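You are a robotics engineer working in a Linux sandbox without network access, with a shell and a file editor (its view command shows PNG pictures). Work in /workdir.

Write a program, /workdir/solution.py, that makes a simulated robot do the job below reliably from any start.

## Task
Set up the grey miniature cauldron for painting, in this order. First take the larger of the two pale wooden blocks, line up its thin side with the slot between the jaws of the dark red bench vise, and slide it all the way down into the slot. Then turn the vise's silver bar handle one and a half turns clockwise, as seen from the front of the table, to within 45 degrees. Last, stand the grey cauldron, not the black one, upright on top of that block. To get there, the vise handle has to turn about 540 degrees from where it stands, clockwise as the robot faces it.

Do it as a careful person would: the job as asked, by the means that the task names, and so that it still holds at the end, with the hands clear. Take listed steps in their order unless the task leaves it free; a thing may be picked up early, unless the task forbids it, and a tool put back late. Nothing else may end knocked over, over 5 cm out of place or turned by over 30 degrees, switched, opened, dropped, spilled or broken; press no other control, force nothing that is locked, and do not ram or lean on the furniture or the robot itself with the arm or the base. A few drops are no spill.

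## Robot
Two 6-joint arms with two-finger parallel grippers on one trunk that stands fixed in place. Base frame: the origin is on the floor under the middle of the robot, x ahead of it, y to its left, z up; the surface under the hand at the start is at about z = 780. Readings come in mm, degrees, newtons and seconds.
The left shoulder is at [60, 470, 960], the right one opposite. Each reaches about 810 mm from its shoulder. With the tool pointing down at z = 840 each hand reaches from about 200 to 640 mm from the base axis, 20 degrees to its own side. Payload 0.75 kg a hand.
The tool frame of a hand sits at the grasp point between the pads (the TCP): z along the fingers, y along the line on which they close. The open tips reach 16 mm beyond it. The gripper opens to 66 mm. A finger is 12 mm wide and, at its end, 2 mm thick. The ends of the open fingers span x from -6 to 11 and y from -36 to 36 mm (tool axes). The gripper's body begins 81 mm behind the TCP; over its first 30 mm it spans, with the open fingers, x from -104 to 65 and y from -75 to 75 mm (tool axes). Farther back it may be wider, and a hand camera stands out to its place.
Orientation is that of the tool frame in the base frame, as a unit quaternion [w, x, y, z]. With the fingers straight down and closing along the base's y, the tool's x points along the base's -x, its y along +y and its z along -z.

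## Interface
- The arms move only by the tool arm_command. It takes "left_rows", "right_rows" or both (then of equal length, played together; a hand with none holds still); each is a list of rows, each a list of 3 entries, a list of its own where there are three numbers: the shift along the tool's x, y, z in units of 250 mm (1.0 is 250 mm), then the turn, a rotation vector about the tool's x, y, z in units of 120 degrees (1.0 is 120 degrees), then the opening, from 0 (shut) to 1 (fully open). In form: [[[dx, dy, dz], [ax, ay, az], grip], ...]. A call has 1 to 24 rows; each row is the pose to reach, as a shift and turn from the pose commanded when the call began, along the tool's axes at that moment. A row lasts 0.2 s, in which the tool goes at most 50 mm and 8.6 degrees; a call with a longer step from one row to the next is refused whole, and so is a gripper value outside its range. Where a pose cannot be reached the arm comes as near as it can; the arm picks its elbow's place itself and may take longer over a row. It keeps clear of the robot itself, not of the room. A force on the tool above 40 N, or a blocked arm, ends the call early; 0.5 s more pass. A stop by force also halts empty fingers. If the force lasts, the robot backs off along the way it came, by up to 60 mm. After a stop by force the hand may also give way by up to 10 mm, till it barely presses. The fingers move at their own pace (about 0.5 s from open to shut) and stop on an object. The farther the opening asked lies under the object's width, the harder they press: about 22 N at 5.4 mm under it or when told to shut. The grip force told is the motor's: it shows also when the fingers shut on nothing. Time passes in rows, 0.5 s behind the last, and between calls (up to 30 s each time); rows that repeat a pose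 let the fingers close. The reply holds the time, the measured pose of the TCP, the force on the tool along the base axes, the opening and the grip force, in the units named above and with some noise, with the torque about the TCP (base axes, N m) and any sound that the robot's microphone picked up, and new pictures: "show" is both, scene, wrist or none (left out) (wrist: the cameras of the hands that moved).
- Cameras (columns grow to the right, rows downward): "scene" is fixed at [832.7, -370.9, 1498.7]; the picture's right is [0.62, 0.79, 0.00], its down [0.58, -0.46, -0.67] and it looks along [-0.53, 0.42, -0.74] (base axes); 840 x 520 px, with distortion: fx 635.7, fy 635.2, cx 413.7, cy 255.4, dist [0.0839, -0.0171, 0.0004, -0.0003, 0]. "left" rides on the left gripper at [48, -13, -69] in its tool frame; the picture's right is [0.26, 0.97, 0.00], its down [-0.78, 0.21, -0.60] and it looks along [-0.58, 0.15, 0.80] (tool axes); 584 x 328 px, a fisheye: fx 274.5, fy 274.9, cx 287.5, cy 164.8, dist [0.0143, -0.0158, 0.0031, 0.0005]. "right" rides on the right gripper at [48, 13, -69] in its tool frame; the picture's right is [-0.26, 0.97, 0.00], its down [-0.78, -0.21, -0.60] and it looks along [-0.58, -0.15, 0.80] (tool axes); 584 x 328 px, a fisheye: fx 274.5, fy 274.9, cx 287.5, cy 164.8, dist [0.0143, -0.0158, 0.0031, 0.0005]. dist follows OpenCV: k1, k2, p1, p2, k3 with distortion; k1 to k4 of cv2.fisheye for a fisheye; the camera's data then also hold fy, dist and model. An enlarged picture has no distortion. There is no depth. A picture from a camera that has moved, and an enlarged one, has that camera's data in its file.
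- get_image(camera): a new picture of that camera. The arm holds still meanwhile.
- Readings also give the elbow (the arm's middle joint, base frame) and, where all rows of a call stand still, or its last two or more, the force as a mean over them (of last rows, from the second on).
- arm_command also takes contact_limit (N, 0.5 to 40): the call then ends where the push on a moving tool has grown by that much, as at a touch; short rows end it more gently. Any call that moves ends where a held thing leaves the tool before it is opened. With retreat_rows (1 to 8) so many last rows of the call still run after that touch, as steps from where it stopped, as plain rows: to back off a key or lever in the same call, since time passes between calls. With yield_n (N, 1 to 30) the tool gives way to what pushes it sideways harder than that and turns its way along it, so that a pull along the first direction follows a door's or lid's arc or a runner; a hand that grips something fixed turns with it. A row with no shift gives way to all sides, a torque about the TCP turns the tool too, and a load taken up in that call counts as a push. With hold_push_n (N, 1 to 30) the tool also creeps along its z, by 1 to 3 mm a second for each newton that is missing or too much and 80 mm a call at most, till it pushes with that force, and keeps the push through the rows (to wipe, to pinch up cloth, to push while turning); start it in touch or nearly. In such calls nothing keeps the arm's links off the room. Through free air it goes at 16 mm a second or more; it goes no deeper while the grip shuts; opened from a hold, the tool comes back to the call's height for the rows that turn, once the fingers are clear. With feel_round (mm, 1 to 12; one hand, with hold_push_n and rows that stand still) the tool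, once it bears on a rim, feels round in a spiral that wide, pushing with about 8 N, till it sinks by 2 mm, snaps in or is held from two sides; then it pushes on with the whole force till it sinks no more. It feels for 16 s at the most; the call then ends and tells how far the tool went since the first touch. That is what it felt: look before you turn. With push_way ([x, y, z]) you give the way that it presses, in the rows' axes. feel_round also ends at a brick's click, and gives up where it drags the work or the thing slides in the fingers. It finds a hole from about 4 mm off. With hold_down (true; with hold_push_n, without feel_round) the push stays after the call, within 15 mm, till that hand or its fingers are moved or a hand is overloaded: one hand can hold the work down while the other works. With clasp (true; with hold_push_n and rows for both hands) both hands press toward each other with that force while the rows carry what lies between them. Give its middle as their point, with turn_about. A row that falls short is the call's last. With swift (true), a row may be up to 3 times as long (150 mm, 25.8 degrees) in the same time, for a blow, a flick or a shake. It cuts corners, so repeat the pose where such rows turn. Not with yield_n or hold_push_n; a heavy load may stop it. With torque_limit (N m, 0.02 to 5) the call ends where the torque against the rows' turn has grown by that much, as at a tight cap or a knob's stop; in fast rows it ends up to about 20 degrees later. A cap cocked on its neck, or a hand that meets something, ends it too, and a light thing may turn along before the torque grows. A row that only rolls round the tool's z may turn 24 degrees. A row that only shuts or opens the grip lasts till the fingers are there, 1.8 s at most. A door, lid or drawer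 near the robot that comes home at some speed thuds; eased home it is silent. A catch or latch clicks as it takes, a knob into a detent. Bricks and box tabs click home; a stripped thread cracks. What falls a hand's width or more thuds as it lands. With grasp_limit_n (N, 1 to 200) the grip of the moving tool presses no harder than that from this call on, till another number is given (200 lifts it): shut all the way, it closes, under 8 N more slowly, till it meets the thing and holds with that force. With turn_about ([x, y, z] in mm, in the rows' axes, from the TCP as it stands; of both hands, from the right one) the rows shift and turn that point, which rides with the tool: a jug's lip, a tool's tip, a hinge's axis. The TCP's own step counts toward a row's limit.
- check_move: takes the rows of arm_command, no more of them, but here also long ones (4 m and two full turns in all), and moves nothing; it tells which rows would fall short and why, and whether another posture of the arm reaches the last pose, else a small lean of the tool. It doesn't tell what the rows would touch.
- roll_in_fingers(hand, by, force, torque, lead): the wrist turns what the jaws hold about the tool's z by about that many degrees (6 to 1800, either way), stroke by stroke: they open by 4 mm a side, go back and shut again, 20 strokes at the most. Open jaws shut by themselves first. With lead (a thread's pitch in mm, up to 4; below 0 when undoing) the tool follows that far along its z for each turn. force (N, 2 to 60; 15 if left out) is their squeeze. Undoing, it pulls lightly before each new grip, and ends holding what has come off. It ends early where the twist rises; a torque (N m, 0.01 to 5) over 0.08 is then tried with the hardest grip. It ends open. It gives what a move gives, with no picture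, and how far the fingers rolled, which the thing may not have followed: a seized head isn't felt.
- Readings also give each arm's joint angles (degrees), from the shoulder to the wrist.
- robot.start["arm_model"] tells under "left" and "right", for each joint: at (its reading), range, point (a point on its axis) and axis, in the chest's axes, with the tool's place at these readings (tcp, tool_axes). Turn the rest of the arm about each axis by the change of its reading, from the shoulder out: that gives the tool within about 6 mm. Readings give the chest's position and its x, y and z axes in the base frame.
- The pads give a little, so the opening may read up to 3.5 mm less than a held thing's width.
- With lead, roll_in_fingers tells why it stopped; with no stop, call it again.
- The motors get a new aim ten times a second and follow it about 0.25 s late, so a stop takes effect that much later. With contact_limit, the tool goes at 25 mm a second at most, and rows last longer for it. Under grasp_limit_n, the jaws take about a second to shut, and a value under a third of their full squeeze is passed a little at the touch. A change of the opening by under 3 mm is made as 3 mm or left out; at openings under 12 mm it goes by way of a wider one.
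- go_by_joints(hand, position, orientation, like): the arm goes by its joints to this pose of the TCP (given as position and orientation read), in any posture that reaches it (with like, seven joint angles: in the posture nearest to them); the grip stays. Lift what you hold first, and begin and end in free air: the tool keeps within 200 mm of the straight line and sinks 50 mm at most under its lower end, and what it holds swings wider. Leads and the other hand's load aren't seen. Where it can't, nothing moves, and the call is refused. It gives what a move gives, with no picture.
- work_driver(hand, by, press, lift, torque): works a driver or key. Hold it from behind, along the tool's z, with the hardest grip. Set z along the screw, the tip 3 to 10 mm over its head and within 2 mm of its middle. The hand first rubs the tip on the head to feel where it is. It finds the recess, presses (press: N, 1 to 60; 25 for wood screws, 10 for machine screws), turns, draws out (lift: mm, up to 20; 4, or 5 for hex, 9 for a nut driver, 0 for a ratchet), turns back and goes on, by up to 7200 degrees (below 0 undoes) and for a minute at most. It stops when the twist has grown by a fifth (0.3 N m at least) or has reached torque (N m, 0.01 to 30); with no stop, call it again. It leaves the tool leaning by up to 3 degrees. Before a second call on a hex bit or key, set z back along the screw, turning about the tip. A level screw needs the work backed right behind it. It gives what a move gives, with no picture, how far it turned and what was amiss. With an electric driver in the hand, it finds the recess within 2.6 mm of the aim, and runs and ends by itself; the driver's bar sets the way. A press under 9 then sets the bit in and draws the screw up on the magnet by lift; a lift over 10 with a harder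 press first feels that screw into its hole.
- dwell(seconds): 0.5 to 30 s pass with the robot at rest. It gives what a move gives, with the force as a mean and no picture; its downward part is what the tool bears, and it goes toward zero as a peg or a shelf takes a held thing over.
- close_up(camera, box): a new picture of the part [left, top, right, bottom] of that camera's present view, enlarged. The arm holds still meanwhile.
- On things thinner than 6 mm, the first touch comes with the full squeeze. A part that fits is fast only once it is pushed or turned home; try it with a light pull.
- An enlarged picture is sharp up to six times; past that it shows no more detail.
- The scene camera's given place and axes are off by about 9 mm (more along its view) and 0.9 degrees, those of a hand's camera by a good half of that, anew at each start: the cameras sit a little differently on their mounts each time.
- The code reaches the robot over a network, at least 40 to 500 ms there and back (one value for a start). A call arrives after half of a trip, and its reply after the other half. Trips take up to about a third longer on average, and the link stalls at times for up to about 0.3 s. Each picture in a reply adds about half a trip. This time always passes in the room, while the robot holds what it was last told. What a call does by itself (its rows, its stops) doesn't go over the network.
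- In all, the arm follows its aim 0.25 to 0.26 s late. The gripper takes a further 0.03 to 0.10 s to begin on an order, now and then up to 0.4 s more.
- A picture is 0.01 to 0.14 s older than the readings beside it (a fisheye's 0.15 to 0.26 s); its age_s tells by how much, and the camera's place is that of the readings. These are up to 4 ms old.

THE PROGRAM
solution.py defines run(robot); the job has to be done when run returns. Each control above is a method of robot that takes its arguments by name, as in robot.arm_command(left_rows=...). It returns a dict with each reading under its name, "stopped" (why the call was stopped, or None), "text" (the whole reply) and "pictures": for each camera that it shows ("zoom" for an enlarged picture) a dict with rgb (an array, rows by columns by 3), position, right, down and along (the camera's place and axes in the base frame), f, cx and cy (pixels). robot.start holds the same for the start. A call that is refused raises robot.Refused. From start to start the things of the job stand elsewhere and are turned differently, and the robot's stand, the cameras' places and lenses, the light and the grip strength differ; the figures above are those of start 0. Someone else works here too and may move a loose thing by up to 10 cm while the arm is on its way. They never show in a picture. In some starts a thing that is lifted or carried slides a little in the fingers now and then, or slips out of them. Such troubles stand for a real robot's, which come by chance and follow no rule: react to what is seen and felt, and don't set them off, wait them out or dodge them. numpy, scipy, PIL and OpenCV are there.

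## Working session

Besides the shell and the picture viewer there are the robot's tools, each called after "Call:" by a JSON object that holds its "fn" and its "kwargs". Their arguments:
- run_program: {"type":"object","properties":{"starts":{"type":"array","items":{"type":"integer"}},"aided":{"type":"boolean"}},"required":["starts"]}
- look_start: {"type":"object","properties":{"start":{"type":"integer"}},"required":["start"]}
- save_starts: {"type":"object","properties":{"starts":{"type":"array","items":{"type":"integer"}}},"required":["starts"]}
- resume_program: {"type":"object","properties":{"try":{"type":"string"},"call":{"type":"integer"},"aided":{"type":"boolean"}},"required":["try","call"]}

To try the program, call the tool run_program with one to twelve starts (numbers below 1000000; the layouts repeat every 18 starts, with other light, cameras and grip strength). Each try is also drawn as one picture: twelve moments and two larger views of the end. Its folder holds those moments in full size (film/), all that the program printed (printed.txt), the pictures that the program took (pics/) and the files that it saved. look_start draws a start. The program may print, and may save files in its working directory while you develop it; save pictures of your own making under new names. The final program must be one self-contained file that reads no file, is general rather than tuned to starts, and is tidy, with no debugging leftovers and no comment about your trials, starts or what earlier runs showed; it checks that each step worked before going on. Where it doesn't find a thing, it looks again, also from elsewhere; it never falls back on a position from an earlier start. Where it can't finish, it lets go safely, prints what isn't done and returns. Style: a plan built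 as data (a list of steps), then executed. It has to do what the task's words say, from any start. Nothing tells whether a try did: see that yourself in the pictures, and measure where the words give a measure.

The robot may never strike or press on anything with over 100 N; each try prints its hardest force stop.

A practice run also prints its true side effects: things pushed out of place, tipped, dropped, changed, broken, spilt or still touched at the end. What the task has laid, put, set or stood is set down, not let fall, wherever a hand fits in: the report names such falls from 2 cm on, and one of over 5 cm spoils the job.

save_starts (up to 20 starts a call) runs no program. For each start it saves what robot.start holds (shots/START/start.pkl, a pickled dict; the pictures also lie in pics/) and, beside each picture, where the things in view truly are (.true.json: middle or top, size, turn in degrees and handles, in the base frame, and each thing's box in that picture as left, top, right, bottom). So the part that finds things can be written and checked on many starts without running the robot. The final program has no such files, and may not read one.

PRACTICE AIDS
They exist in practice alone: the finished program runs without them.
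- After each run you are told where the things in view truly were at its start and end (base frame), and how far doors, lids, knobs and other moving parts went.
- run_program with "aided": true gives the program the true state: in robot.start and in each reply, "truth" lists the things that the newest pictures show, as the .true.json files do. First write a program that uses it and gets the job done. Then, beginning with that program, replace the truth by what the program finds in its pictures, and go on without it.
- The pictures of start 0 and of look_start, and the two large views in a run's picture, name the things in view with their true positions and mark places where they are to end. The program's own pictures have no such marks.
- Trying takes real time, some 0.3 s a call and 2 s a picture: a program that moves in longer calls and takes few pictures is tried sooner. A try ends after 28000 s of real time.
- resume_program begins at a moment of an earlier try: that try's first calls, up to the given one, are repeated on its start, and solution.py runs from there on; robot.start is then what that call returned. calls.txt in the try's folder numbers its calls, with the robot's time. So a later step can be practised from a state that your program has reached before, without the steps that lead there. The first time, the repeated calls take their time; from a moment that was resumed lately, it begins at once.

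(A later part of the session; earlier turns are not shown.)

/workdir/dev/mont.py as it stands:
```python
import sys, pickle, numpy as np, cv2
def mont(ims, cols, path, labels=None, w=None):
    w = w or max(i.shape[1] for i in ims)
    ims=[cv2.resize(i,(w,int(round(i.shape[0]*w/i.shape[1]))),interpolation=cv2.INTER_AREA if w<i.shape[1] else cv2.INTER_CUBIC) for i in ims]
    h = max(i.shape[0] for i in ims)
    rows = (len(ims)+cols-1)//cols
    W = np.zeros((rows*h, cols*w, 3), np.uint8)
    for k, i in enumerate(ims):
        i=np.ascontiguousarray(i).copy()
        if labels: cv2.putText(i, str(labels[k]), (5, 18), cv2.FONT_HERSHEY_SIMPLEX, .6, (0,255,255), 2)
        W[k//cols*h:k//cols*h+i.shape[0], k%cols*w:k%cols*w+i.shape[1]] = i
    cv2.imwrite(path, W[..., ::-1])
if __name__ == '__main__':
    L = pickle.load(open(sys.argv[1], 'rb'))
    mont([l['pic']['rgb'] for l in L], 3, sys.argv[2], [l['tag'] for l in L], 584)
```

```bash
cd /workdir && cat src/40_world.py src/50_moves.py
```

```text
# ---------------------------------------------------------------- what is known of the hands and the things

TABLE = 780.0
GOOD_MATCH = {'vise': .3, 'jaw': .3, 'handle': .25, 'block': .3, 'cauldron': .35, 'left': .3, 'right': .3}
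LYING = (12, 12, 1, .5, .5, 10)


class World:
    """A Gaussian belief about the errors of the joints and cameras and about the poses of the things."""
    MISMATCH = np.diag([.3, .3, .3, .25, .25, .25]) ** 2
    PLAY = np.array([.15, .2, .25, .6, .45, .6])

    def __init__(self, hands):
        self.hands, self.places = hands, {}
        names = list(hands) + [side + ' camera' for side in hands] + list(SHAPES)
        self.slots = {name: slice(6 * i, 6 * i + 6) for i, name in enumerate(names)}
        self.state, self.cov = np.zeros(6 * len(names)), np.zeros((6 * len(names),) * 2)
        for side in hands:
            self.loosen(side, (.8, .8, 1, 2.5, 2.5, 3))
            self.loosen(side + ' camera', (3.5, 3.5, 4.5, .35, .35, .35))

    def copy(self):
        twin = copy.copy(self)
        twin.places, twin.state, twin.cov = dict(self.places), self.state.copy(), self.cov.copy()
        return twin

    def loosen(self, name, spread):
        self.cov[self.slots[name], self.slots[name]] += np.diag(spread) ** 2

    def put(self, name, T, parent, spread):
        """Take the thing to be at T in the frame of `parent`, give or take `spread`."""
        slot = self.slots[name]
        self.places[name] = parent, T
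        self.state[slot] = self.cov[slot] = self.cov[:, slot] = 0
        self.loosen(name, spread)

    def pose(self, name, state=None):
        state = self.state if state is None else state
        if name == 'base':
            return np.eye(4)
        if name in self.hands:
            return self.hands[name].chain.tool(self.hands[name].joints + state[self.slots[name]])
        parent, T = self.places[name]
        return self.pose(parent, state) @ nudged(T, state[self.slots[name]])

    def within(self, name, other):
        return inv(self.pose(other)) @ self.pose(name)

    def camera(self, view, state):
        return self.pose(view.carrier, state) @ nudged(view.mount, state[self.slots[view.carrier + ' camera']])

    def shape(self, name):
        return gripper(self.hands[name].gap) if name in self.hands else SHAPES[name]

    def parts(self, names, origin):
        return [part for name in names for part in moved(self.shape(name), inv(origin) @ self.pose(name))]

    def drift(self):
        """The gears have play, so the joints' errors change a little with each move."""
        for side, hand in self.hands.items():
            travel = np.abs(hand.joints - hand.seen_at)
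            self.loosen(side, self.PLAY * np.clip(travel / 8 + travel.max() / 40, .12, 1))
            hand.seen_at = hand.joints

    def measure(self, view, name, along_with=()):
        """Match a thing in a picture and, if it fits, learn from it. Returns the quality; None if out of sight."""
        def seen(state):
            return inv(self.camera(view, state)) @ self.pose(name, state)

        prior = seen(self.state)
        slopes = np.column_stack([change(prior, seen(self.state + d)) for d in np.eye(len(self.state)) * .01]) / .01
        cov = slopes @ self.cov @ slopes.T + self.MISMATCH
        names = [name, *along_with]
        others = self.parts([n for n in [*self.hands, *self.places] if n not in names], self.camera(view, self.state))
        fit = locate(view, self.parts(names, self.pose(name)), prior, cov, others)
        if fit is None:
            return None
        quality, T, remaining = fit
        if quality >= GOOD_MATCH[name]:
            gain, by = self.cov @ slopes.T @ np.linalg.inv(cov), np.zeros(len(self.state))
            for _ in range(3):
                by = gain @ (change(seen(self.state + by), T) + slopes @ by)
            self.state, self.cov = self.state + by, self.cov - gain @ (cov - remaining) @ gain.T
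        return quality

    def candidates(self, view, parts, stances, parent, cells, count):
        """The best poses (in the frame of `parent`) of a shape in any of `stances`, in squares around `cells`."""
        ground = inv(self.camera(view, self.state)) @ self.pose(parent)
        span = np.arange(-CELL / 2, CELL / 2, 2.5)
        shifts, found = grid(span, span, (0,)), []
        for cell in cells:
            at = view.pixels(apply(ground, cell + shifts + stances[0][:3, 3] * (0, 0, 1)))[None]
            if (looks_like(parts[0].material, view.colours(at, True)) * view.shows(at)).max() < .6:
                continue
            for stance in stances:
                outline = Outline(view, parts, ground @ pose(cell) @ stance, most=56)
                if len(outline) >= FEWEST_EDGES:
                    scores = outline.sweep(shifts @ ground[:3, :3].T)
                    found.append((scores.max(), pose(cell + shifts[scores.argmax()]) @ stance))
        best = []
        for _, T in sorted(found, key=lambda f: -f[0]):
            if sum(np.linalg.norm(T[:3, 3] - U[:3, 3]) < 20 for U in best) < 2:
                best.append(T)
        return best[:count]


CELL = 50.0


# ---------------------------------------------------------------- looking and moving

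class Trouble(Exception):
    """A step can't be finished."""


def skin(parts):
    """Points spread over the surfaces of these parts."""
    return np.vstack([part.points if len(part.points) > 12 else
                      np.vstack([np.linspace(a, b, 7) for a, b in itertools.combinations(part.points, 2)])
                      for part in parts])


def nearest(points, parts, limit):
    for part in parts:
        near = points[np.linalg.norm(points - part.middle, axis=1) < part.radius + max(limit, 0)]
        if len(near):
            limit = min(limit, part.distance(near).min())
    return limit


WRIST = box((-45, 45), (-45, 45), (-240, -111), 'black')


class Cell:
    """The robot at its table: pictures that update the belief, and moves that rely on it."""

    def __init__(self, robot):
        self.robot = robot
        self.hands = {side: Hand(robot, side) for side in ('left', 'right')}
        self.lenses = {side: View(robot.start['pictures'][side], side, hand.read) for side, hand in self.hands.items()}
        self.world = World(self.hands)
        self.held = None

    def picture(self, hand, around=None, size=0.0):
        """A view from a hand's camera; with `around`, an enlargement of `size` mm round that point."""
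        self.world.drift()
        if around is None:
            return View(self.robot.get_image(camera=hand.side)['pictures'][hand.side], hand.side, hand.read)
        lens = self.lenses[hand.side]
        point = apply(inv(self.world.camera(lens, self.world.state)), around)
        limits = np.array(lens.rgb.shape[1::-1])
        half = min(lens.focal * size / np.linalg.norm(point), limits.min() - 2) / 2
        middle = np.clip(lens.pixels(point), half + 1, limits - half - 1)
        reply = self.robot.close_up(camera=hand.side, box=[int(v) for v in np.r_[middle - half, middle + half]])
        return View(reply['pictures']['zoom'], hand.side, hand.read)

    def sees(self, view, name):
        """Measure a thing in a view: True if it is where expected, False if not, None if that can't be seen."""
        quality = self.world.measure(view, name, ('jaw',) if name == 'vise' else ())
        return None if quality is None else bool(quality >= GOOD_MATCH[name])

    def clearance(self, hand, poses, gap=None, without=()):
        """The least distance from the hand and what it holds, at these poses, to the table and the known things."""
        world = self.world
        own = gripper(hand.gap if gap is None else gap) + [WRIST]
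        if self.held and world.places[self.held][0] == hand.side and self.held not in without:
            own += world.parts([self.held], world.pose(hand.side))
        names = [n for n in [*self.hands, *world.places]
                 if n not in (hand.side, *without) and world.places.get(n, ' ')[0] != hand.side]
        things = world.parts(names, np.eye(4))
        points, corners = skin(own), np.vstack([part.points for part in things])
        table = world.pose('vise')[2, 3] if 'vise' in world.places else TABLE
        least = 30.0
        for T in poses:
            placed = apply(T, points)
            least = nearest(placed, things, min(least, placed[:, 2].min() - table))
            least = nearest(apply(inv(T), corners), own, least)
        return least

    def postures(self, hand, stops, step):
        """True joint angles on straight lines through the stops, or by the joints where a line won't do."""
        chain = hand.chain
        path = [hand.joints + self.world.state[self.world.slots[hand.side]]]
        for stop in stops:
            begin = chain.tool(path[-1])
            by = change(begin, stop)
            count = int(max(np.linalg.norm(by[:3]) / step, np.linalg.norm(by[3:]) / 6)) + 1
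            leg = [path[-1]]
            for k in range(count):
                joints = chain.solve(blend(begin, stop, (k + 1) / count), leg[-1])
                if not chain.allows(joints) or joints[4] < 6 or np.abs(joints - leg[-1]).max() > 18:
                    end = chain.posture(stop)
                    if end is None:
                        return None
                    leg = list(np.linspace(leg[0], end, max(count, int(np.abs(end - leg[0]).max() / 6)) + 2))
                    break
                leg.append(joints)
            path += leg[1:]
        return path[1:]

    def move(self, hand, stops, step=8.0, free=True):
        """Go through the stops at `step` mm a row. Returns False if the arm can't or was stopped."""
        path = self.postures(hand, stops, step)
        return path is not None and hand.follow(np.array(path) - self.world.state[self.world.slots[hand.side]], free)

    def settle(self, hand, goal, within=1.5, tries=4):
        for _ in range(tries):
            off = change(self.world.pose(hand.side), goal)
            if np.linalg.norm(off[:3]) <= within and np.linalg.norm(off[3:]) <= 1.5:
                return True
            self.move(hand, [goal])
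        return False

    def route(self, hand, goal):
        """Stops that lead to the goal clear of everything known: straight if possible, else as low as will do."""
        here = self.world.pose(hand.side)
        wanted = min(14, self.clearance(hand, [here]) - 1.5, self.clearance(hand, [goal]) - 1.5)
        low = min(here[2, 3], goal[2, 3])
        best = -np.inf, None
        for height in [None] + [low + extra for extra in (20, 45, 70, 100, 140, 190)]:
            stops = [goal] if height is None else [raised(T, max(0, height - T[2, 3])) for T in (here, goal)] + [goal]
            path = self.postures(hand, stops, 12)
            if path is not None:
                room = self.clearance(hand, map(hand.chain.tool, path))
                if room >= wanted:
                    return stops
                best = max(best, (room, stops), key=lambda option: option[0])
        if best[0] < min(2, wanted):
            raise Trouble('there is no clear way for the arm')
        return best[1]

    def travel(self, hand, goal, within=3.0):
        for _ in range(3):
            if self.move(hand, self.route(hand, goal), 25):
                self.settle(hand, goal, within, 2)
                return
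        raise Trouble('the arm keeps being stopped on its way')
```

```bash
cd /workdir && cat src/60_job.py dev/hook.py dev/draw.py dev/show.py dev/lib2.py
```

```text
# ---------------------------------------------------------------- the job

def with_tip_at(place, lean, heading=0.0, tip=FINGERTIP):
    return aimed(place, lean, heading) @ pose(-np.asarray(tip))


class Job(Cell):
    def __init__(self, robot):
        super().__init__(robot)
        self.worker = self.watcher = None

    def search(self, view, name, stances, parent, cells, spread):
        best = GOOD_MATCH[name], None
        for T in self.world.candidates(view, SHAPES[name] + (JAW if name == 'vise' else []), stances, parent, cells, 6):
            trial = self.world.copy()
            trial.put(name, T, parent, spread)
            if name == 'vise':
                trial.put('jaw', np.eye(4), 'vise', (.5, .01, .01, .01, .01, .01))
            quality = trial.measure(view, name, ('jaw',) if name == 'vise' else ())
            best = max(best, (quality or 0, trial), key=lambda option: option[0])
        return best

    def find_vise(self):
        for hand in sorted(self.hands.values(), key=lambda h: abs(h.read[1, 3])):
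            hand.jump(hand.chain.posture(aimed((350, -130 * hand.chain.hand, 1000), 5)))
        views = {side: self.picture(hand) for side, hand in self.hands.items()}
        for side, view in views.items():
            self.sees(view, side)
        stances = [pose((0, 0, TABLE + dz), (0, 0, yaw)) for yaw in range(-60, 61, 12) for dz in (-15, 15)]
        cells = grid(np.arange(450, 801, CELL), np.arange(-400, 401, CELL), (0,))
        found = [self.search(view, 'vise', stances, 'base', cells, (25, 25, 15, .3, .3, 12)) for view in views.values()]
        world = max(found, key=lambda option: option[0])[1]
        if world is None:
            raise Trouble('the vise is not to be seen')
        self.world = world
        side = 'right' if world.pose('vise')[1, 3] < 0 else 'left'
        self.worker, self.watcher = self.hands[side], self.hands['left' if side == 'right' else 'right']
        self.views = views

    def find(self, name):
        view = self.picture(self.worker)
        self.sees(view, 'vise')
        cells = grid(np.arange(-325, -99, CELL), np.arange(-200, 201, CELL), (0,))
        if name == 'block':
            stances = [pose((0, 0, 20), (0, 0, yaw)) for yaw in range(-90, 90, 15)]
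        else:
            stances = [pose((0, 0, POT_HALF), (0, 0, yaw)) for yaw in range(-90, 90, 30)]
        quality, world = self.search(view, name, stances, 'vise', cells, LYING)
        if world is None:
            raise Trouble('the %s is not to be seen' % name)
        self.world = world

    def look(self, hand, names, around=None, size=0):
        view = self.picture(hand, around, size)
        return [self.sees(view, name) for name in names]

    def take(self, name, grasp, width):
        hand, world = self.worker, self.world
        self.travel(hand, world.pose(name) @ grasp @ pose((0, 0, -45)))
        self.look(hand, ['vise', name])
        self.move(hand, [world.pose(name) @ grasp @ pose((0, 0, -4))])
        self.look(hand, ['vise', name])
        self.move(hand, [world.pose(name) @ grasp], 4)
        self.settle(hand, world.pose(name) @ grasp)
        hand.open_to(0)
        world.put(name, world.within(name, hand.side), hand.side, (3, 2, 3, 3, 5, 3))
        self.held = name
        self.move(hand, [raised(world.pose(hand.side), 20)])
        self.look(hand, ['vise', name])

    def watch(self):
        hand, vise = self.watcher, self.world.pose('vise')
        side = -hand.chain.hand
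        self.travel(hand, vise @ aimed((-75, side * 150, 135), 40, -side * 65), 10)

    def examine(self, name, also=()):
        self.world.loosen(name, (2, .5, 2, 1, 4, 1))
        self.look(self.worker, [name, 'vise', *also])
        self.look(self.watcher, ['vise', *also, name], apply(self.world.pose('vise'), (-15, 0, 70)), 160)

    def tool_for(self, goal):
        return goal @ inv(self.world.within(self.held, self.worker.side))

    def lay(self, name, goal, parent, heights, also=()):
        hand, world = self.worker, self.world
        self.travel(hand, self.tool_for(world.pose(parent) @ raised(goal, heights[0])))
        self.examine(name, also)
        for height in heights[1:]:
            target = self.tool_for(world.pose(parent) @ raised(goal, height))
            self.move(hand, [target], 4, free=height > 0)
            if height > 0:
                self.settle(hand, target, 1.0)
            self.examine(name, also)
        world.put(name, world.within(name, parent), parent, (2, 2, 1, 2, 2, 3))
        self.held = None
        hand.open_to(hand.gap + 13)
        self.move(hand, [world.pose(hand.side) @ pose((0, 0, -50))])
        hand.open_to(66)
        self.look(self.watcher, ['vise', *also, name], apply(world.pose('vise'), (-15, 0, 70)), 160)


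def run(robot):
    job = Job(robot)
    job.find_vise()
    job.watch()
    vise = job.world.pose('vise')
    job.travel(job.worker, vise @ aimed((-290, -30, 205), 0), 10)
    job.find('block')
    job.find('cauldron')
    job.world.put('handle', pose(HUB), 'vise', (.5, .01, .01, 10, .01, .01))
    job.take('block', with_tip_at((5, 0, 10), 50), 40)
    job.lay('block', pose((2, 0, 50)), 'vise', (50, 37, 0))
    side = job.worker.chain.hand
    job.take('cauldron', with_tip_at((0, 0, RIM_HEIGHT), 47, -35 * side, (2.7, 0, 8.5)), RIM_WIDTH)
    job.lay('cauldron', pose((3.9 * -1 * -1, 0, 44), (0, 0, 60 * side)), 'block', (20, 4, 0), ('block',))


# ================================================================ development hooks
import pickle, time
np.set_printoptions(linewidth=200, suppress=True, precision=1)
DEV = dict(n=0, truth={}, job=None, clock=0, last=None, log=[], calls=0)
TRUE = {'block': 'wooden block', 'cauldron': 'miniature cauldron', 'handle': 'vise handle', 'jaw': 'vise jaw'}
class Spy:
    def __init__(s, robot):
        s._r = robot; s.start = robot.start; s.Refused = robot.Refused; s.take(robot.start)
    def take(s, r):
        if 'truth' in r and r['truth']: DEV['truth'] = {t['name']: t for t in r['truth']}
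        if 'clock' in r: DEV['clock'] = r['clock']
    def __getattr__(s, k):
        f = getattr(s._r, k)
        def g(**kw):
            r = f(**kw); s.take(r); DEV['calls'] += 1
            DEV['log'].append((k, kw, r))
            lines = [l for l in r['text'].split('\n') if not l.startswith(('left_', 'right_', 'clock', 'chest', 'truth'))]
            if k not in ('get_image', 'close_up') and (r['stopped'] or lines): print('   !!', DEV['calls'], k, r['stopped'], ' | '.join(lines)[:400])
            return r
        return g
def flush():
    if DEV['last']:
        view, n, notes = DEV['last']; DEV['last'] = None
        im = overlay(DEV['job'].world, view, 1, 1.15)
        cv2.putText(im, '%d %s' % (n, ' '.join(notes))[:70], (4, 14), 0, .45, (0, 255, 255), 1, cv2.LINE_AA)
        cv2.imwrite('v%03d.jpg' % n, im[..., ::-1])
def hook(cls, name):
    def deco(f):
        old = getattr(cls, name)
        setattr(cls, name, lambda s, *a, **k: f(old, s, *a, **k))
    return deco
@hook(Cell, '__init__')
def _(old, s, *a):
    DEV['job'] = s; old(s, *a)
@hook(Cell, 'picture')
def _(old, s, *a, **k):
    flush(); v = old(s, *a, **k); DEV['n'] += 1; DEV['last'] = (v, DEV['n'], [])
    print('  pic', DEV['n'], v.carrier, 'call', DEV['calls'], 't', DEV['clock']); return v
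@hook(World, 'measure')
def _(old, s, view, name, *a):
    before = inv(s.camera(view, s.state)) @ s.pose(name); t = time.time()
    q = old(s, view, name, *a)
    by = change(before, inv(s.camera(view, s.state)) @ s.pose(name))
    text = '     %-8s %s by %s' % (name, 'None' if q is None else '%.2f' % q, by)
    if name == 'vise': text += ' at %s %.1f' % (s.pose(name)[:3, 3], yaw_of(s.pose(name)))
    elif name in TRUE and 'vise' in s.places:
        T = s.within(name, 'vise'); text += ' at %s %s' % (T[:3, 3], turn_of(T))
        tr, vs = DEV['truth'].get(TRUE[name]), DEV['truth'].get('vise jaws')
        if vs: DEV['vise'] = np.array(vs['top']) - [0, 0, 30]
        if tr and 'vise' in DEV:
            text += ' true %s' % (tr['now'] if 'now' in tr else '%s yaw %s tilt %s' % (np.array(tr['centre']) - DEV['vise'], tr['yaw'] + 90, tr['tilt']))
    print(text)
    if DEV['last'] and q is not None and s is DEV['job'].world: DEV['last'][2].append('%s %.2f' % (name[:5], q))
    return q
@hook(Hand, 'follow')
def _(old, s, postures, *a, **k):
    flush(); ok = old(s, postures, *a, **k)
    want, got = s.chain.tool(postures[-1]), s.chain.tool(s.joints)
    r = DEV['log'][-1][2]
    print('  move', s.side[0], len(postures), 'to', want[:3, 3], 'off', got[:3, 3] - want[:3, 3], 'q', s.joints.round(0), 'F', r[s.side + '_ft_force'], 'gap', s.gap, '' if ok else 'STOPPED')
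    return ok
@hook(Hand, 'open_to')
def _(old, s, gap, *a, **k):
    flush(); ok = old(s, gap, *a, **k); r = DEV['log'][-1][2]
    print('  grip', s.side[0], gap, '->', s.gap, r[s.side + '_finger_force'], 'F', r[s.side + '_ft_force']); return ok
_run = run
def run(robot):
    t = time.time()
    try: _run(Spy(robot))
    finally:
        flush(); pickle.dump((robot.start, DEV['log']), open('log.pkl', 'wb'))
        print('END', DEV['clock'], 'cpu', round(time.process_time(), 1))
COL = {'red': (0, 255, 0), 'steel': (0, 200, 255), 'black': (255, 255, 0), 'grey': (255, 0, 255), 'wood': (0, 0, 255), '': (255, 255, 255)}
def overlay(world, view, scale=1, gain=1.0, names=None):
    im = cv2.resize(np.clip(view.rgb * gain, 0, 255).astype(np.uint8), None, fx=scale, fy=scale, interpolation=cv2.INTER_CUBIC)
    cam = world.camera(view, world.state)
    every = [*world.hands, *world.places]
    for n in names or every:
        o = Outline(view, world.shape(n), inv(cam) @ world.pose(n), world.parts([m for m in every if m != n], cam), 5 / scale)
        for (u, v), c in zip((o.pixels + .5) * scale - .5, o.inner):
            cv2.circle(im, (int(round(u * 16)), int(round(v * 16))), 10, COL.get(c, (255, 255, 255)), -1, cv2.LINE_AA, 4)
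    return np.ascontiguousarray(im[::-1, ::-1])
import sys, glob, cv2, numpy as np
sys.path.insert(0,'dev'); from mont import mont
run=sys.argv[1]; fs=sorted(glob.glob(f'runs/{run}/v*.jpg'))
if len(sys.argv)>2:
    want=eval('['+sys.argv[2]+']'); fs=[f for f in fs if int(f[-7:-4]) in want]
ims=[cv2.imread(f)[...,::-1] for f in fs]
ims=[cv2.copyMakeBorder(cv2.resize(i,(int(i.shape[1]*400/i.shape[0]),400),interpolation=cv2.INTER_AREA),0,0,0,184,0) if i.shape[0]>500 and i.shape[1]<600 and len(ims)>6 else i for i in ims]
mont(ims,3 if len(ims)>4 else 2,sys.argv[3] if len(sys.argv)>3 else 'pics/a.png',None,584 if len(ims)>4 else 876)
import sys, pickle, time, glob
sys.path.insert(0,'dev')
for f in sorted(glob.glob('src/[0-8]*.py')): exec(compile(open(f).read(),f,'exec'))
from mont import mont
np.set_printoptions(linewidth=200, suppress=True, precision=2)
exec(open('dev/draw.py').read())
```

View /workdir/start0/pics/000_scene.png

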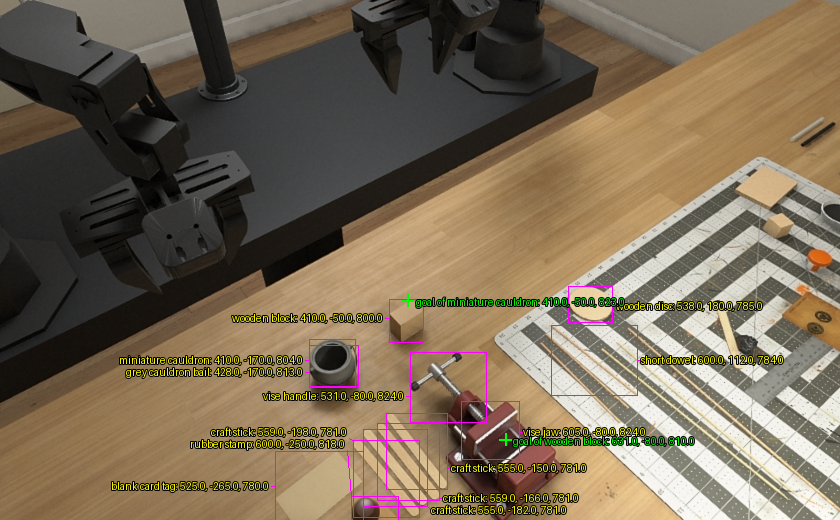

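```bash
cd /workdir && ls runs/008_start0 runs/008_start0/pics | head -100 && grep -v "joints allow" runs/008_start0/printed.txt | cut -c1-220 | head -150
```

```text
runs/008_start0:
calls.txt
film
film.png
log.pkl
pics
printed.txt
solution.py
v001.jpg
v002.jpg
v003.jpg
v004.jpg
v005.jpg
v006.jpg
v007.jpg
v008.jpg
v009.jpg
v010.jpg
v011.jpg
v012.jpg
v013.jpg
v014.jpg
v015.jpg
v016.jpg
v017.jpg
v018.jpg
v019.jpg
v020.jpg
v021.jpg
v022.jpg
v023.jpg
v024.jpg

runs/008_start0/pics:
000_left.json
000_left.png
000_right.json
000_right.png
000_scene.json
000_scene.png
003_left.json
003_left.png
004_right.json
004_right.png
008_right.json
008_right.png
009_right.json
009_right.png
012_right.json
012_right.png
014_right.json
014_right.png
019_right.json
019_right.png
023_right.json
023_right.png
024_zoom.json
024_zoom.png
028_right.json
028_right.png
029_zoom.json
029_zoom.png
031_right.json
031_right.png
032_zoom.json
032_zoom.png
037_zoom.json
037_zoom.png
041_right.json
041_right.png
043_right.json
043_right.png
048_right.json
048_right.png
053_right.json
053_right.png
054_zoom.json
054_zoom.png
058_right.json
058_right.png
059_zoom.json
059_zoom.png
061_right.json
061_right.png
062_zoom.json
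062_zoom.png
067_zoom.json
067_zoom.png
  pic 1 left call 3 t 2.6
  pic 2 right call 4 t 2.6
     left     0.75 by [ 3.5  2.5 -2.6 -0.4 -0.1  0.4]
     right    0.83 by [-1.3  0.5  3.2 -0.1  0.1  0.2]
     vise     None by [0. 0. 0. 0. 0. 0.] at [ 712.5 -160.   795. ] 60.0
     vise     None by [0. 0. 0. 0. 0. 0.] at [ 677.5 -207.5  765. ] -60.0
     vise     None by [0. 0. 0. 0. 0. 0.] at [ 717.5 -132.5  795. ] 48.0
     vise     None by [0. 0. 0. 0. 0. 0.] at [ 722.5 -197.5  795. ] 36.0
     vise     None by [0. 0. 0. 0. 0. 0.] at [ 715. -220.  765.] 48.0
     vise     None by [0. 0. 0. 0. 0. 0.] at [ 705.  -212.5  765. ] -48.0
     vise     0.35 by [-16.7   1.9   8.7  -1.4  -0.3   5.1] at [631.1 -65.3 772.6] 3.8
     vise     0.22 by [0. 0. 0. 0. 0. 0.] at [637.5 -62.5 765. ] 12.0
     vise     0.12 by [0. 0. 0. 0. 0. 0.] at [597.5 -70.  795. ] 0.0
     vise     0.10 by [0. 0. 0. 0. 0. 0.] at [595.  -82.5 795. ] 36.0
     vise     0.19 by [0. 0. 0. 0. 0. 0.] at [692.5 -67.5 765. ] 0.0
     vise     0.19 by [0. 0. 0. 0. 0. 0.] at [605. -65. 795.] 12.0
  move l 12 to [546.2  79.4 907.5] off [ 1.5  1.2 -2.4] q [ 33.  37.  74.  29.  37. -47.] F [-17.1, 10.4, 1.8] gap 65.9 
  move r 2 to [ 343.6 -118.5  978.6] off [ 0.8 -1.2 -0.1] q [51. 20. 79. -1. 82. 46.] F [-9.7, -13.4, -5.5] gap 65.9 
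  pic 3 right call 7 t 11.6
     vise     0.39 by [-1.3  1.8  2.5 -0.5  0.5  0.5] at [633.3 -62.5 776.4] 3.7
     block    0.29 by [0. 0. 0. 0. 0. 0.] at [-105.  -95.   20.] [ 0. -0. 75.] true [-221.   30.   20.] yaw 0.0 tilt 0
     block    0.33 by [-0.8 -3.9  0.1 -0.   0.1  0.1] at [-108.7  -94.2   20. ] [  0.    0.  -89.9] true [-221.   30.   20.] yaw 0.0 tilt 0
     block    0.67 by [ 2.   2.1 -0.8 -0.2 -0.1  0.1] at [-221.    29.5   20. ] [-0.1  0.   0.1] true [-221.   30.   20.] yaw 0.0 tilt 0
     block    0.47 by [  4.1  -1.9  -1.   -0.2  -0.1 -11.7] at [-221.2   29.1   20. ] [-0.   0.   3.4] true [-221.   30.   20.] yaw 0.0 tilt 0
     block    0.30 by [0. 0. 0. 0. 0. 0.] at [-107.5  -75.    20. ] [  0.   0. -90.] true [-221.   30.   20.] yaw 0.0 tilt 0
     block    0.26 by [0. 0. 0. 0. 0. 0.] at [-107.5  -75.    20. ] [ 0. -0. 60.] true [-221.   30.   20.] yaw 0.0 tilt 0
  pic 4 right call 8 t 11.6
     vise     0.41 by [-0.2  0.   0.2 -0.1  0.   0. ] at [633.3 -61.5 776.6] 3.6
     cauldron 0.58 by [-1.  -0.4 -0.2 -0.1 -0.1  1.8] at [-221.1  -90.4   24. ] [-0.  -0.1  1.8] true [-221.  -90.   24.] yaw 0.0 tilt 0
     cauldron 0.60 by [-1.1  0.1 -0.4 -0.2 -0.1  1.9] at [-221.2  -90.5   24. ] [-0.1 -0.  31.9] true [-221.  -90.   24.] yaw 0.0 tilt 0
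     cauldron 0.17 by [0. 0. 0. 0. 0. 0.] at [-102.5   17.5   24. ] [ -0.  -0. -90.] true [-221.  -90.   24.] yaw 0.0 tilt 0
     cauldron 0.18 by [0. 0. 0. 0. 0. 0.] at [-102.5   17.5   24. ] [0. 0. 0.] true [-221.  -90.   24.] yaw 0.0 tilt 0
     cauldron 0.15 by [0. 0. 0. 0. 0. 0.] at [-120.    42.5   24. ] [ -0.  -0. -90.] true [-221.  -90.   24.] yaw 0.0 tilt 0
     cauldron 0.19 by [0. 0. 0. 0. 0. 0.] at [-117.5   45.    24. ] [-0.  0. 60.] true [-221.  -90.   24.] yaw 0.0 tilt 0
  move r 9 to [374.5 -50.6 854.3] off [-0.2  2.7  0.8] q [ 69.  34.  97. -70.  50. 113.] F [0.2, -4.4, 4.1] gap 65.9 
  pic 5 right call 10 t 18.7
     vise     0.46 by [  4.9 -13.1   3.5  -2.8  -0.1  -1.4] at [636.3 -75.9 777.6] 0.5
     block    0.73 by [ 0.5  0.4  0.5 -0.3 -0.  -0.1] at [-221.2   29.7   20.2] [-0.1 -0.1  0. ] true [-221.   30.   20.] yaw 0.0 tilt 0
  move r 6 to [411.3 -53.  829.5] off [-1.  -1.2 -2.1] q [ 65.  40.  91. -70.  50. 108.] F [-7.0, -12.7, 4.1] gap 65.9 
  pic 6 right call 12 t 21.2
     vise     0.52 by [-0.1 -0.6  0.2 -0.   0.  -0.1] at [636.4 -78.4 777.5] -0.1
     block    0.57 by [-0.2  0.3  0.1 -0.  -0.  -0.1] at [-221.    29.8   20.2] [-0.1 -0.1 -0.1] true [-221.   30.   20.] yaw 0.0 tilt 0
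  move r 2 to [414.3 -53.  827.2] off [-0.4  1.2 -0.4] q [ 65.  41.  90. -70.  51. 108.] F [-6.8, -13.7, 4.1] gap 65.9 
  grip r 0 -> 38.9 21.9 F [-3.0, -4.9, 3.2]
  move r 3 to [413.9 -52.2 846.5] off [0.9 0.6 3.6] q [ 65.  38.  90. -68.  52. 106.] F [1.1, 1.2, -9.1] gap 38.9 
  pic 7 right call 16 t 25.7
     vise     0.65 by [-0.2  0.3 -0.6 -0.   0.1  0.1] at [636.7 -77.4 777.9] -0.0
     block    0.75 by [-0.   0.3  0.3  0.   0.3 -0.2] at [-219.8   30.9   44.4] [ 0.4 -0.2 -0.6] true [-220.   31.   44.] yaw 0.0 tilt 1
  move r 19 to [633.1 -84.5 901.8] off [-0.8  0.6 -4.9] q [ 43.  55.  46. -46.  50.  59.] F [5.6, 6.5, 3.5] gap 38.9 
  move r 1 to [633.1 -84.5 901.8] off [-0.5 -0.8 -2.5] q [ 43.  55.  46. -47.  50.  59.] F [6.2, 6.5, -6.7] gap 38.9 
  pic 8 right call 19 t 32.9
     block    0.65 by [ 0.   0.  -2.   0.3  0.1 -0.1] at [ 1.4 -0.9 95.4] [-0.   0.3  0. ] true [ 1. -2. 96.] yaw 0.0 tilt 0
     vise     0.56 by [-0.5  0.7  0.5 -0.   0.   0.2] at [636.7 -77.1 777.9] 0.0
  pic 9 left call 20 t 32.9
     vise     0.44 by [-1.4 -2.3  8.2 -1.3  0.1  0.9] at [634.2 -73.5 777.9] 0.4
     block    0.39 by [-0.5 -0.7  0.4  0.4 -0.3  0.4] at [ 1.5 -2.  95.3] [0.3 0.1 0.3] true [ 1. -2. 96.] yaw 0.0 tilt 0
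  move r 3 to [633.2 -83.1 891.1] off [-1.1 -1.7 -1.3] q [ 43.  56.  46. -47.  50.  60.] F [-18.0, -18.1, 2.8] gap 38.9 
  move r 1 to [633.2 -83.1 891.1] off [ 0.   0.8 -0.2] q [ 44.  57.  45. -47.  50.  60.] F [-18.9, -19.9, 1.2] gap 38.9 
  pic 10 right call 23 t 36.7
     block    0.57 by [ 0.  -0.  -0.5 -0.   0.1 -0.1] at [ 2.1  0.8 86.3] [-0.  -0.1 -0.2] true [ 1.  1. 87.] yaw 0.0 tilt 0
     vise     0.60 by [-0.1 -0.2  0.2  0.   0.   0. ] at [634.8 -73.  778.9] 0.5
  pic 11 left call 24 t 36.7
     vise     0.42 by [ 0.3  0.2  0.1 -0.1 -0.   0.1] at [634.7 -72.7 778.7] 0.5
     block    0.38 by [-0.1 -0.2  0.   0.  -0.1  0.3] at [ 2.   0.8 86.2] [-0.  -0.2  0. ] true [ 1.  1. 87.] yaw 0.0 tilt 0
  move r 10 to [633.7 -83.1 855.1] off [1.1 1.4 3.2] q [ 43.  59.  46. -50.  47.  64.] F [2.4, 3.7, 5.7] gap 38.9 
  pic 12 right call 26 t 40.4
     block    0.41 by [ 0.  -0.1  0.1 -0.  -0.   0. ] at [ 3.3  1.3 53.3] [ 0.1 -0.3  0.3] true [ 3.  2. 54.] yaw 0.0 tilt 0
     vise     0.28 by [0. 0. 0. 0. 0. 0.] at [634.9 -72.5 778.7] 0.5
  pic 13 left call 27 t 40.4
     vise     0.43 by [-0.   0.1 -0.1 -0.   0.   0. ] at [634.9 -72.4 778.7] 0.5
     block    0.40 by [-0.5 -0.2 -0.  -0.   0.1  0. ] at [ 2.8  1.2 53.3] [ 0.  -0.2  0.3] true [ 3.  1. 53.] yaw 0.0 tilt 0
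  grip r 51.9 -> 52.1 0.1 F [0.0, -0.1, 2.2]
  move r 7 to [596.3 -82.9 886.2] off [2.5 0.5 4.4] q [ 46.  49.  59. -54.  47.  70.] F [18.4, 17.9, -5.8] gap 52.1 
  grip r 66 -> 65.9 0.0 F [12.5, 11.7, -5.9]
  pic 14 left call 31 t 46.3
     vise     0.45 by [ 0.   0.1  0.1 -0.1  0.   0. ] at [634.8 -72.2 778.6] 0.5
     block    0.16 by [0. 0. 0. 0. 0. 0.] at [ 2.8  1.2 53.3] [ 0.  -0.2  0.3] true [ 2.  1. 50.] yaw 0.0 tilt 0
  move r 10 to [ 381.4 -170.8  869.2] off [2.1 4.1 8.9] q [ 61.  18. 118. -73.  46. 114.] F [7.4, 10.1, -6.2] gap 65.9 
  move r 2 to [ 381.4 -170.8  869.2] off [ 0.1  0.6 -0.8] q [ 61.  19. 119. -73.  46. 114.] F [-1.0, 0.5, 3.5] gap 65.9 
  pic 15 right call 34 t 51.2
     vise     0.46 by [-0.3  0.3 -0.6  0.1  0.1 -0. ] at [634.7 -72.3 778.6] 0.5
     cauldron 0.44 by [ 0.8 -0.8 -2.3  0.4  0.  -0.1] at [-221.3  -90.3   22.7] [ 0.1  0.2 32. ] true [-221.  -90.   24.] yaw 0.0 tilt 0
  move r 6 to [ 412.6 -172.2  839. ] off [-1.1 -0.6 -1.3] q [ 57.  26. 116. -79.  42. 118.] F [-8.6, -7.7, 5.8] gap 65.9 
  pic 16 right call 36 t 53.6
     vise     0.29 by [0. 0. 0. 0. 0. 0.] at [634.9 -72.3 777.1] 0.6
     cauldron 0.27 by [0. 0. 0. 0. 0. 0.] at [-221.3  -90.3   22.7] [ 0.1  0.2 32. ] true [-219.  -89.   25.] yaw -5.0 tilt 6
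  move r 2 to [ 415.5 -172.3  836.3] off [ 0.7 -0.4 -0.6] q [ 56.  26. 116. -79.  42. 118.] F [-8.4, -7.8, 5.7] gap 65.9 
  grip r 0 -> 57.2 22.3 F [-5.2, -5.7, 4.4]
  move r 3 to [ 416.8 -172.4  855.7] off [0.6 0.2 1.7] q [ 56.  23. 115. -76.  43. 114.] F [0.1, -0.3, -9.0] gap 57.2 
  pic 17 right call 40 t 58.8
     vise     0.39 by [ 0.1 -0.1  0.4  0.  -0.  -0. ] at [634.9 -72.3 777.2] 0.6
     cauldron 0.26 by [0. 0. 0. 0. 0. 0.] at [-220.7  -89.8   44.1] [ 0.5 -0.1 31.7] true [-216.  -90.   47.] yaw -9.0 tilt 11
  move r 13 to [638.5 -81.8 922.9] off [-1.4 -0.6 -6.1] q [ 37.  48.  53. -16.  36.  14.] F [-20.9, -16.0, -1.4] gap 56.7 
  move r 1 to [638.5 -81.8 922.9] off [-0.9  0.  -5. ] q [ 37.  48.  53. -16.  35.  14.] F [-1.4, -1.7, -8.0] gap 56.7 
  move r 1 to [638.4 -81.9 922.9] off [ 0.7  0.8 -1.3] q [ 37.  48.  53. -17.  35.  15.] F [8.4, 5.2, -5.8] gap 56.7 
  pic 18 right call 44 t 65.2
     cauldron 0.28 by [0. 0. 0. 0. 0. 0.] at [  7.1   1.8 115.9] [-0.3 -0.3 60.3] true [ 10.   4. 123.] yaw 18.0 tilt 13
     vise     0.34 by [ 0.7 -2.5 -0.7 -0.3 -0.1 -0.1] at [634.7 -72.4 777.3] 0.6
     block    None by [0. 0. 0. 0. 0. 0.] at [ 2.8  1.2 53.3] [ 0.  -0.2  0.3] true [ 2.  1. 50.] yaw 0.0 tilt 0
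  pic 19 left call 45 t 65.2
     vise     0.47 by [-0.2  0.1 -0.3 -0.   0.  -0. ] at [634.6 -72.3 777.3] 0.6
     block    0.21 by [0. 0. 0. 0. 0. 0.] at [ 2.8  1.2 53.3] [ 0.  -0.2  0.3] true [ 2.  1. 50.] yaw 0.0 tilt 0
     cauldron 0.17 by [0. 0. 0. 0. 0. 0.] at [  6.5   3.6 116.6] [ 0.  -0.4 60.4] true [ 10.   4. 123.] yaw 18.0 tilt 13
  move r 4 to [639.1 -83.4 906.3] off [-0.3 -0.1  2. ] q [ 36.  48.  55. -18.  33.  16.] F [4.4, 3.3, 5.8] gap 56.7 
  move r 1 to [639.1 -83.4 906.3] off [ 0.5 -0.4  0.6] q [ 36.  49.  55. -18.  33.  16.] F [-9.8, -6.4, 2.5] gap 56.7 
  pic 20 right call 48 t 69.2
     cauldron 0.24 by [0. 0. 0. 0. 0. 0.] at [  6.9   0.8 101.9] [ 0.2 -0.3 60.1] true [ 11.   1. 107.] yaw 18.0 tilt 13
     vise     0.36 by [ 0.4  0.4  0.4  0.1 -0.  -0. ] at [634.7 -72.2 777.3] 0.6
     block    0.19 by [0. 0. 0. 0. 0. 0.] at [ 2.8  1.2 53.3] [ 0.  -0.2  0.3] true [ 2.  1. 50.] yaw 0.0 tilt 0
  pic 21 left call 49 t 69.2
     vise     0.46 by [ 0.1  0.1  0.  -0.  -0.   0. ] at [634.6 -72.2 777.3] 0.6
     block    0.24 by [0. 0. 0. 0. 0. 0.] at [ 2.8  1.2 53.3] [ 0.  -0.2  0.3] true [ 2.  1. 50.] yaw 0.0 tilt 0
     cauldron 0.14 by [0. 0. 0. 0. 0. 0.] at [  6.6   0.7 101.4] [ 0.1 -0.2 60.1] true [ 11.   1. 107.] yaw 18.0 tilt 13
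  move r 2 to [639.5 -83.2 902.8] off [-0.5  0.1  1.1] q [ 37.  49.  55. -18.  33.  16.] F [3.3, 0.9, 4.6] gap 56.7 
  pic 22 right call 51 t 71.7
     cauldron 0.26 by [0. 0. 0. 0. 0. 0.] at [ 6.   1.2 98.4] [-0.3 -0.1 60.5] true [ 10.   2. 104.] yaw 18.0 tilt 14
     vise     0.26 by [0. 0. 0. 0. 0. 0.] at [634.6 -72.2 777.3] 0.6
     block    0.20 by [0. 0. 0. 0. 0. 0.] at [ 2.8  1.2 53.3] [ 0.  -0.2  0.3] true [ 2.  1. 50.] yaw 0.0 tilt 0
  pic 23 left call 52 t 71.7
     vise     0.46 by [ 0.  0. -0. -0. -0. -0.] at [634.6 -72.1 777.3] 0.6
     block    0.23 by [0. 0. 0. 0. 0. 0.] at [ 2.8  1.2 53.3] [ 0.  -0.2  0.3] true [ 2.  1. 50.] yaw 0.0 tilt 0
     cauldron 0.22 by [0. 0. 0. 0. 0. 0.] at [ 6.   1.2 98.4] [-0.3 -0.1 60.5] true [ 10.   2. 103.] yaw 18.0 tilt 14
  grip r 69.7 -> 65.9 0.0 F [5.5, 4.4, 4.6]
  move r 7 to [605.1 -98.4 935.5] off [ 0.7 -0.5  1.2] q [ 37.  38.  68. -20.  31.  19.] F [19.8, 15.0, -1.3] gap 65.9 
  grip r 66 -> 65.9 0.2 F [18.3, 13.8, -2.8]
  pic 24 left call 56 t 77.2
     vise     0.47 by [ 0.  0.  0. -0. -0.  0.] at [634.6 -72.1 777.2] 0.6
     block    0.24 by [0. 0. 0. 0. 0. 0.] at [ 2.8  1.2 53.3] [ 0.  -0.2  0.3] true [ 2.  1. 50.] yaw 0.0 tilt 0
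     cauldron 0.07 by [0. 0. 0. 0. 0. 0.] at [ 6.   1.2 98.4] [-0.3 -0.1 60.5] true [104.  83.  25.] yaw 54.0 tilt 40
END 77.2 cpu 16.9
```

```bash
cd /workdir && cat dev/mont.py && python3 -c "
import cv2,sys,numpy as np
sys.path.insert(0,'dev'); from mont import mont
ims=[cv2.imread('runs/008_start0/pics/%s_right.png'%n)[::-1,::-1,::-1] for n in ('009','041','043','048')]
mont(ims,2,'pics/a.png',None,876)
"
```

```text
import sys, pickle, numpy as np, cv2
def mont(ims, cols, path, labels=None, w=None):
    w = w or max(i.shape[1] for i in ims)
    ims=[cv2.resize(i,(w,int(round(i.shape[0]*w/i.shape[1]))),interpolation=cv2.INTER_AREA if w<i.shape[1] else cv2.INTER_CUBIC) for i in ims]
    h = max(i.shape[0] for i in ims)
    rows = (len(ims)+cols-1)//cols
    W = np.zeros((rows*h, cols*w, 3), np.uint8)
    for k, i in enumerate(ims):
        i=np.ascontiguousarray(i).copy()
        if labels: cv2.putText(i, str(labels[k]), (5, 18), cv2.FONT_HERSHEY_SIMPLEX, .6, (0,255,255), 2)
        W[k//cols*h:k//cols*h+i.shape[0], k%cols*w:k%cols*w+i.shape[1]] = i
    cv2.imwrite(path, W[..., ::-1])
if __name__ == '__main__':
    L = pickle.load(open(sys.argv[1], 'rb'))
    mont([l['pic']['rgb'] for l in L], 3, sys.argv[2], [l['tag'] for l in L], 584)
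```

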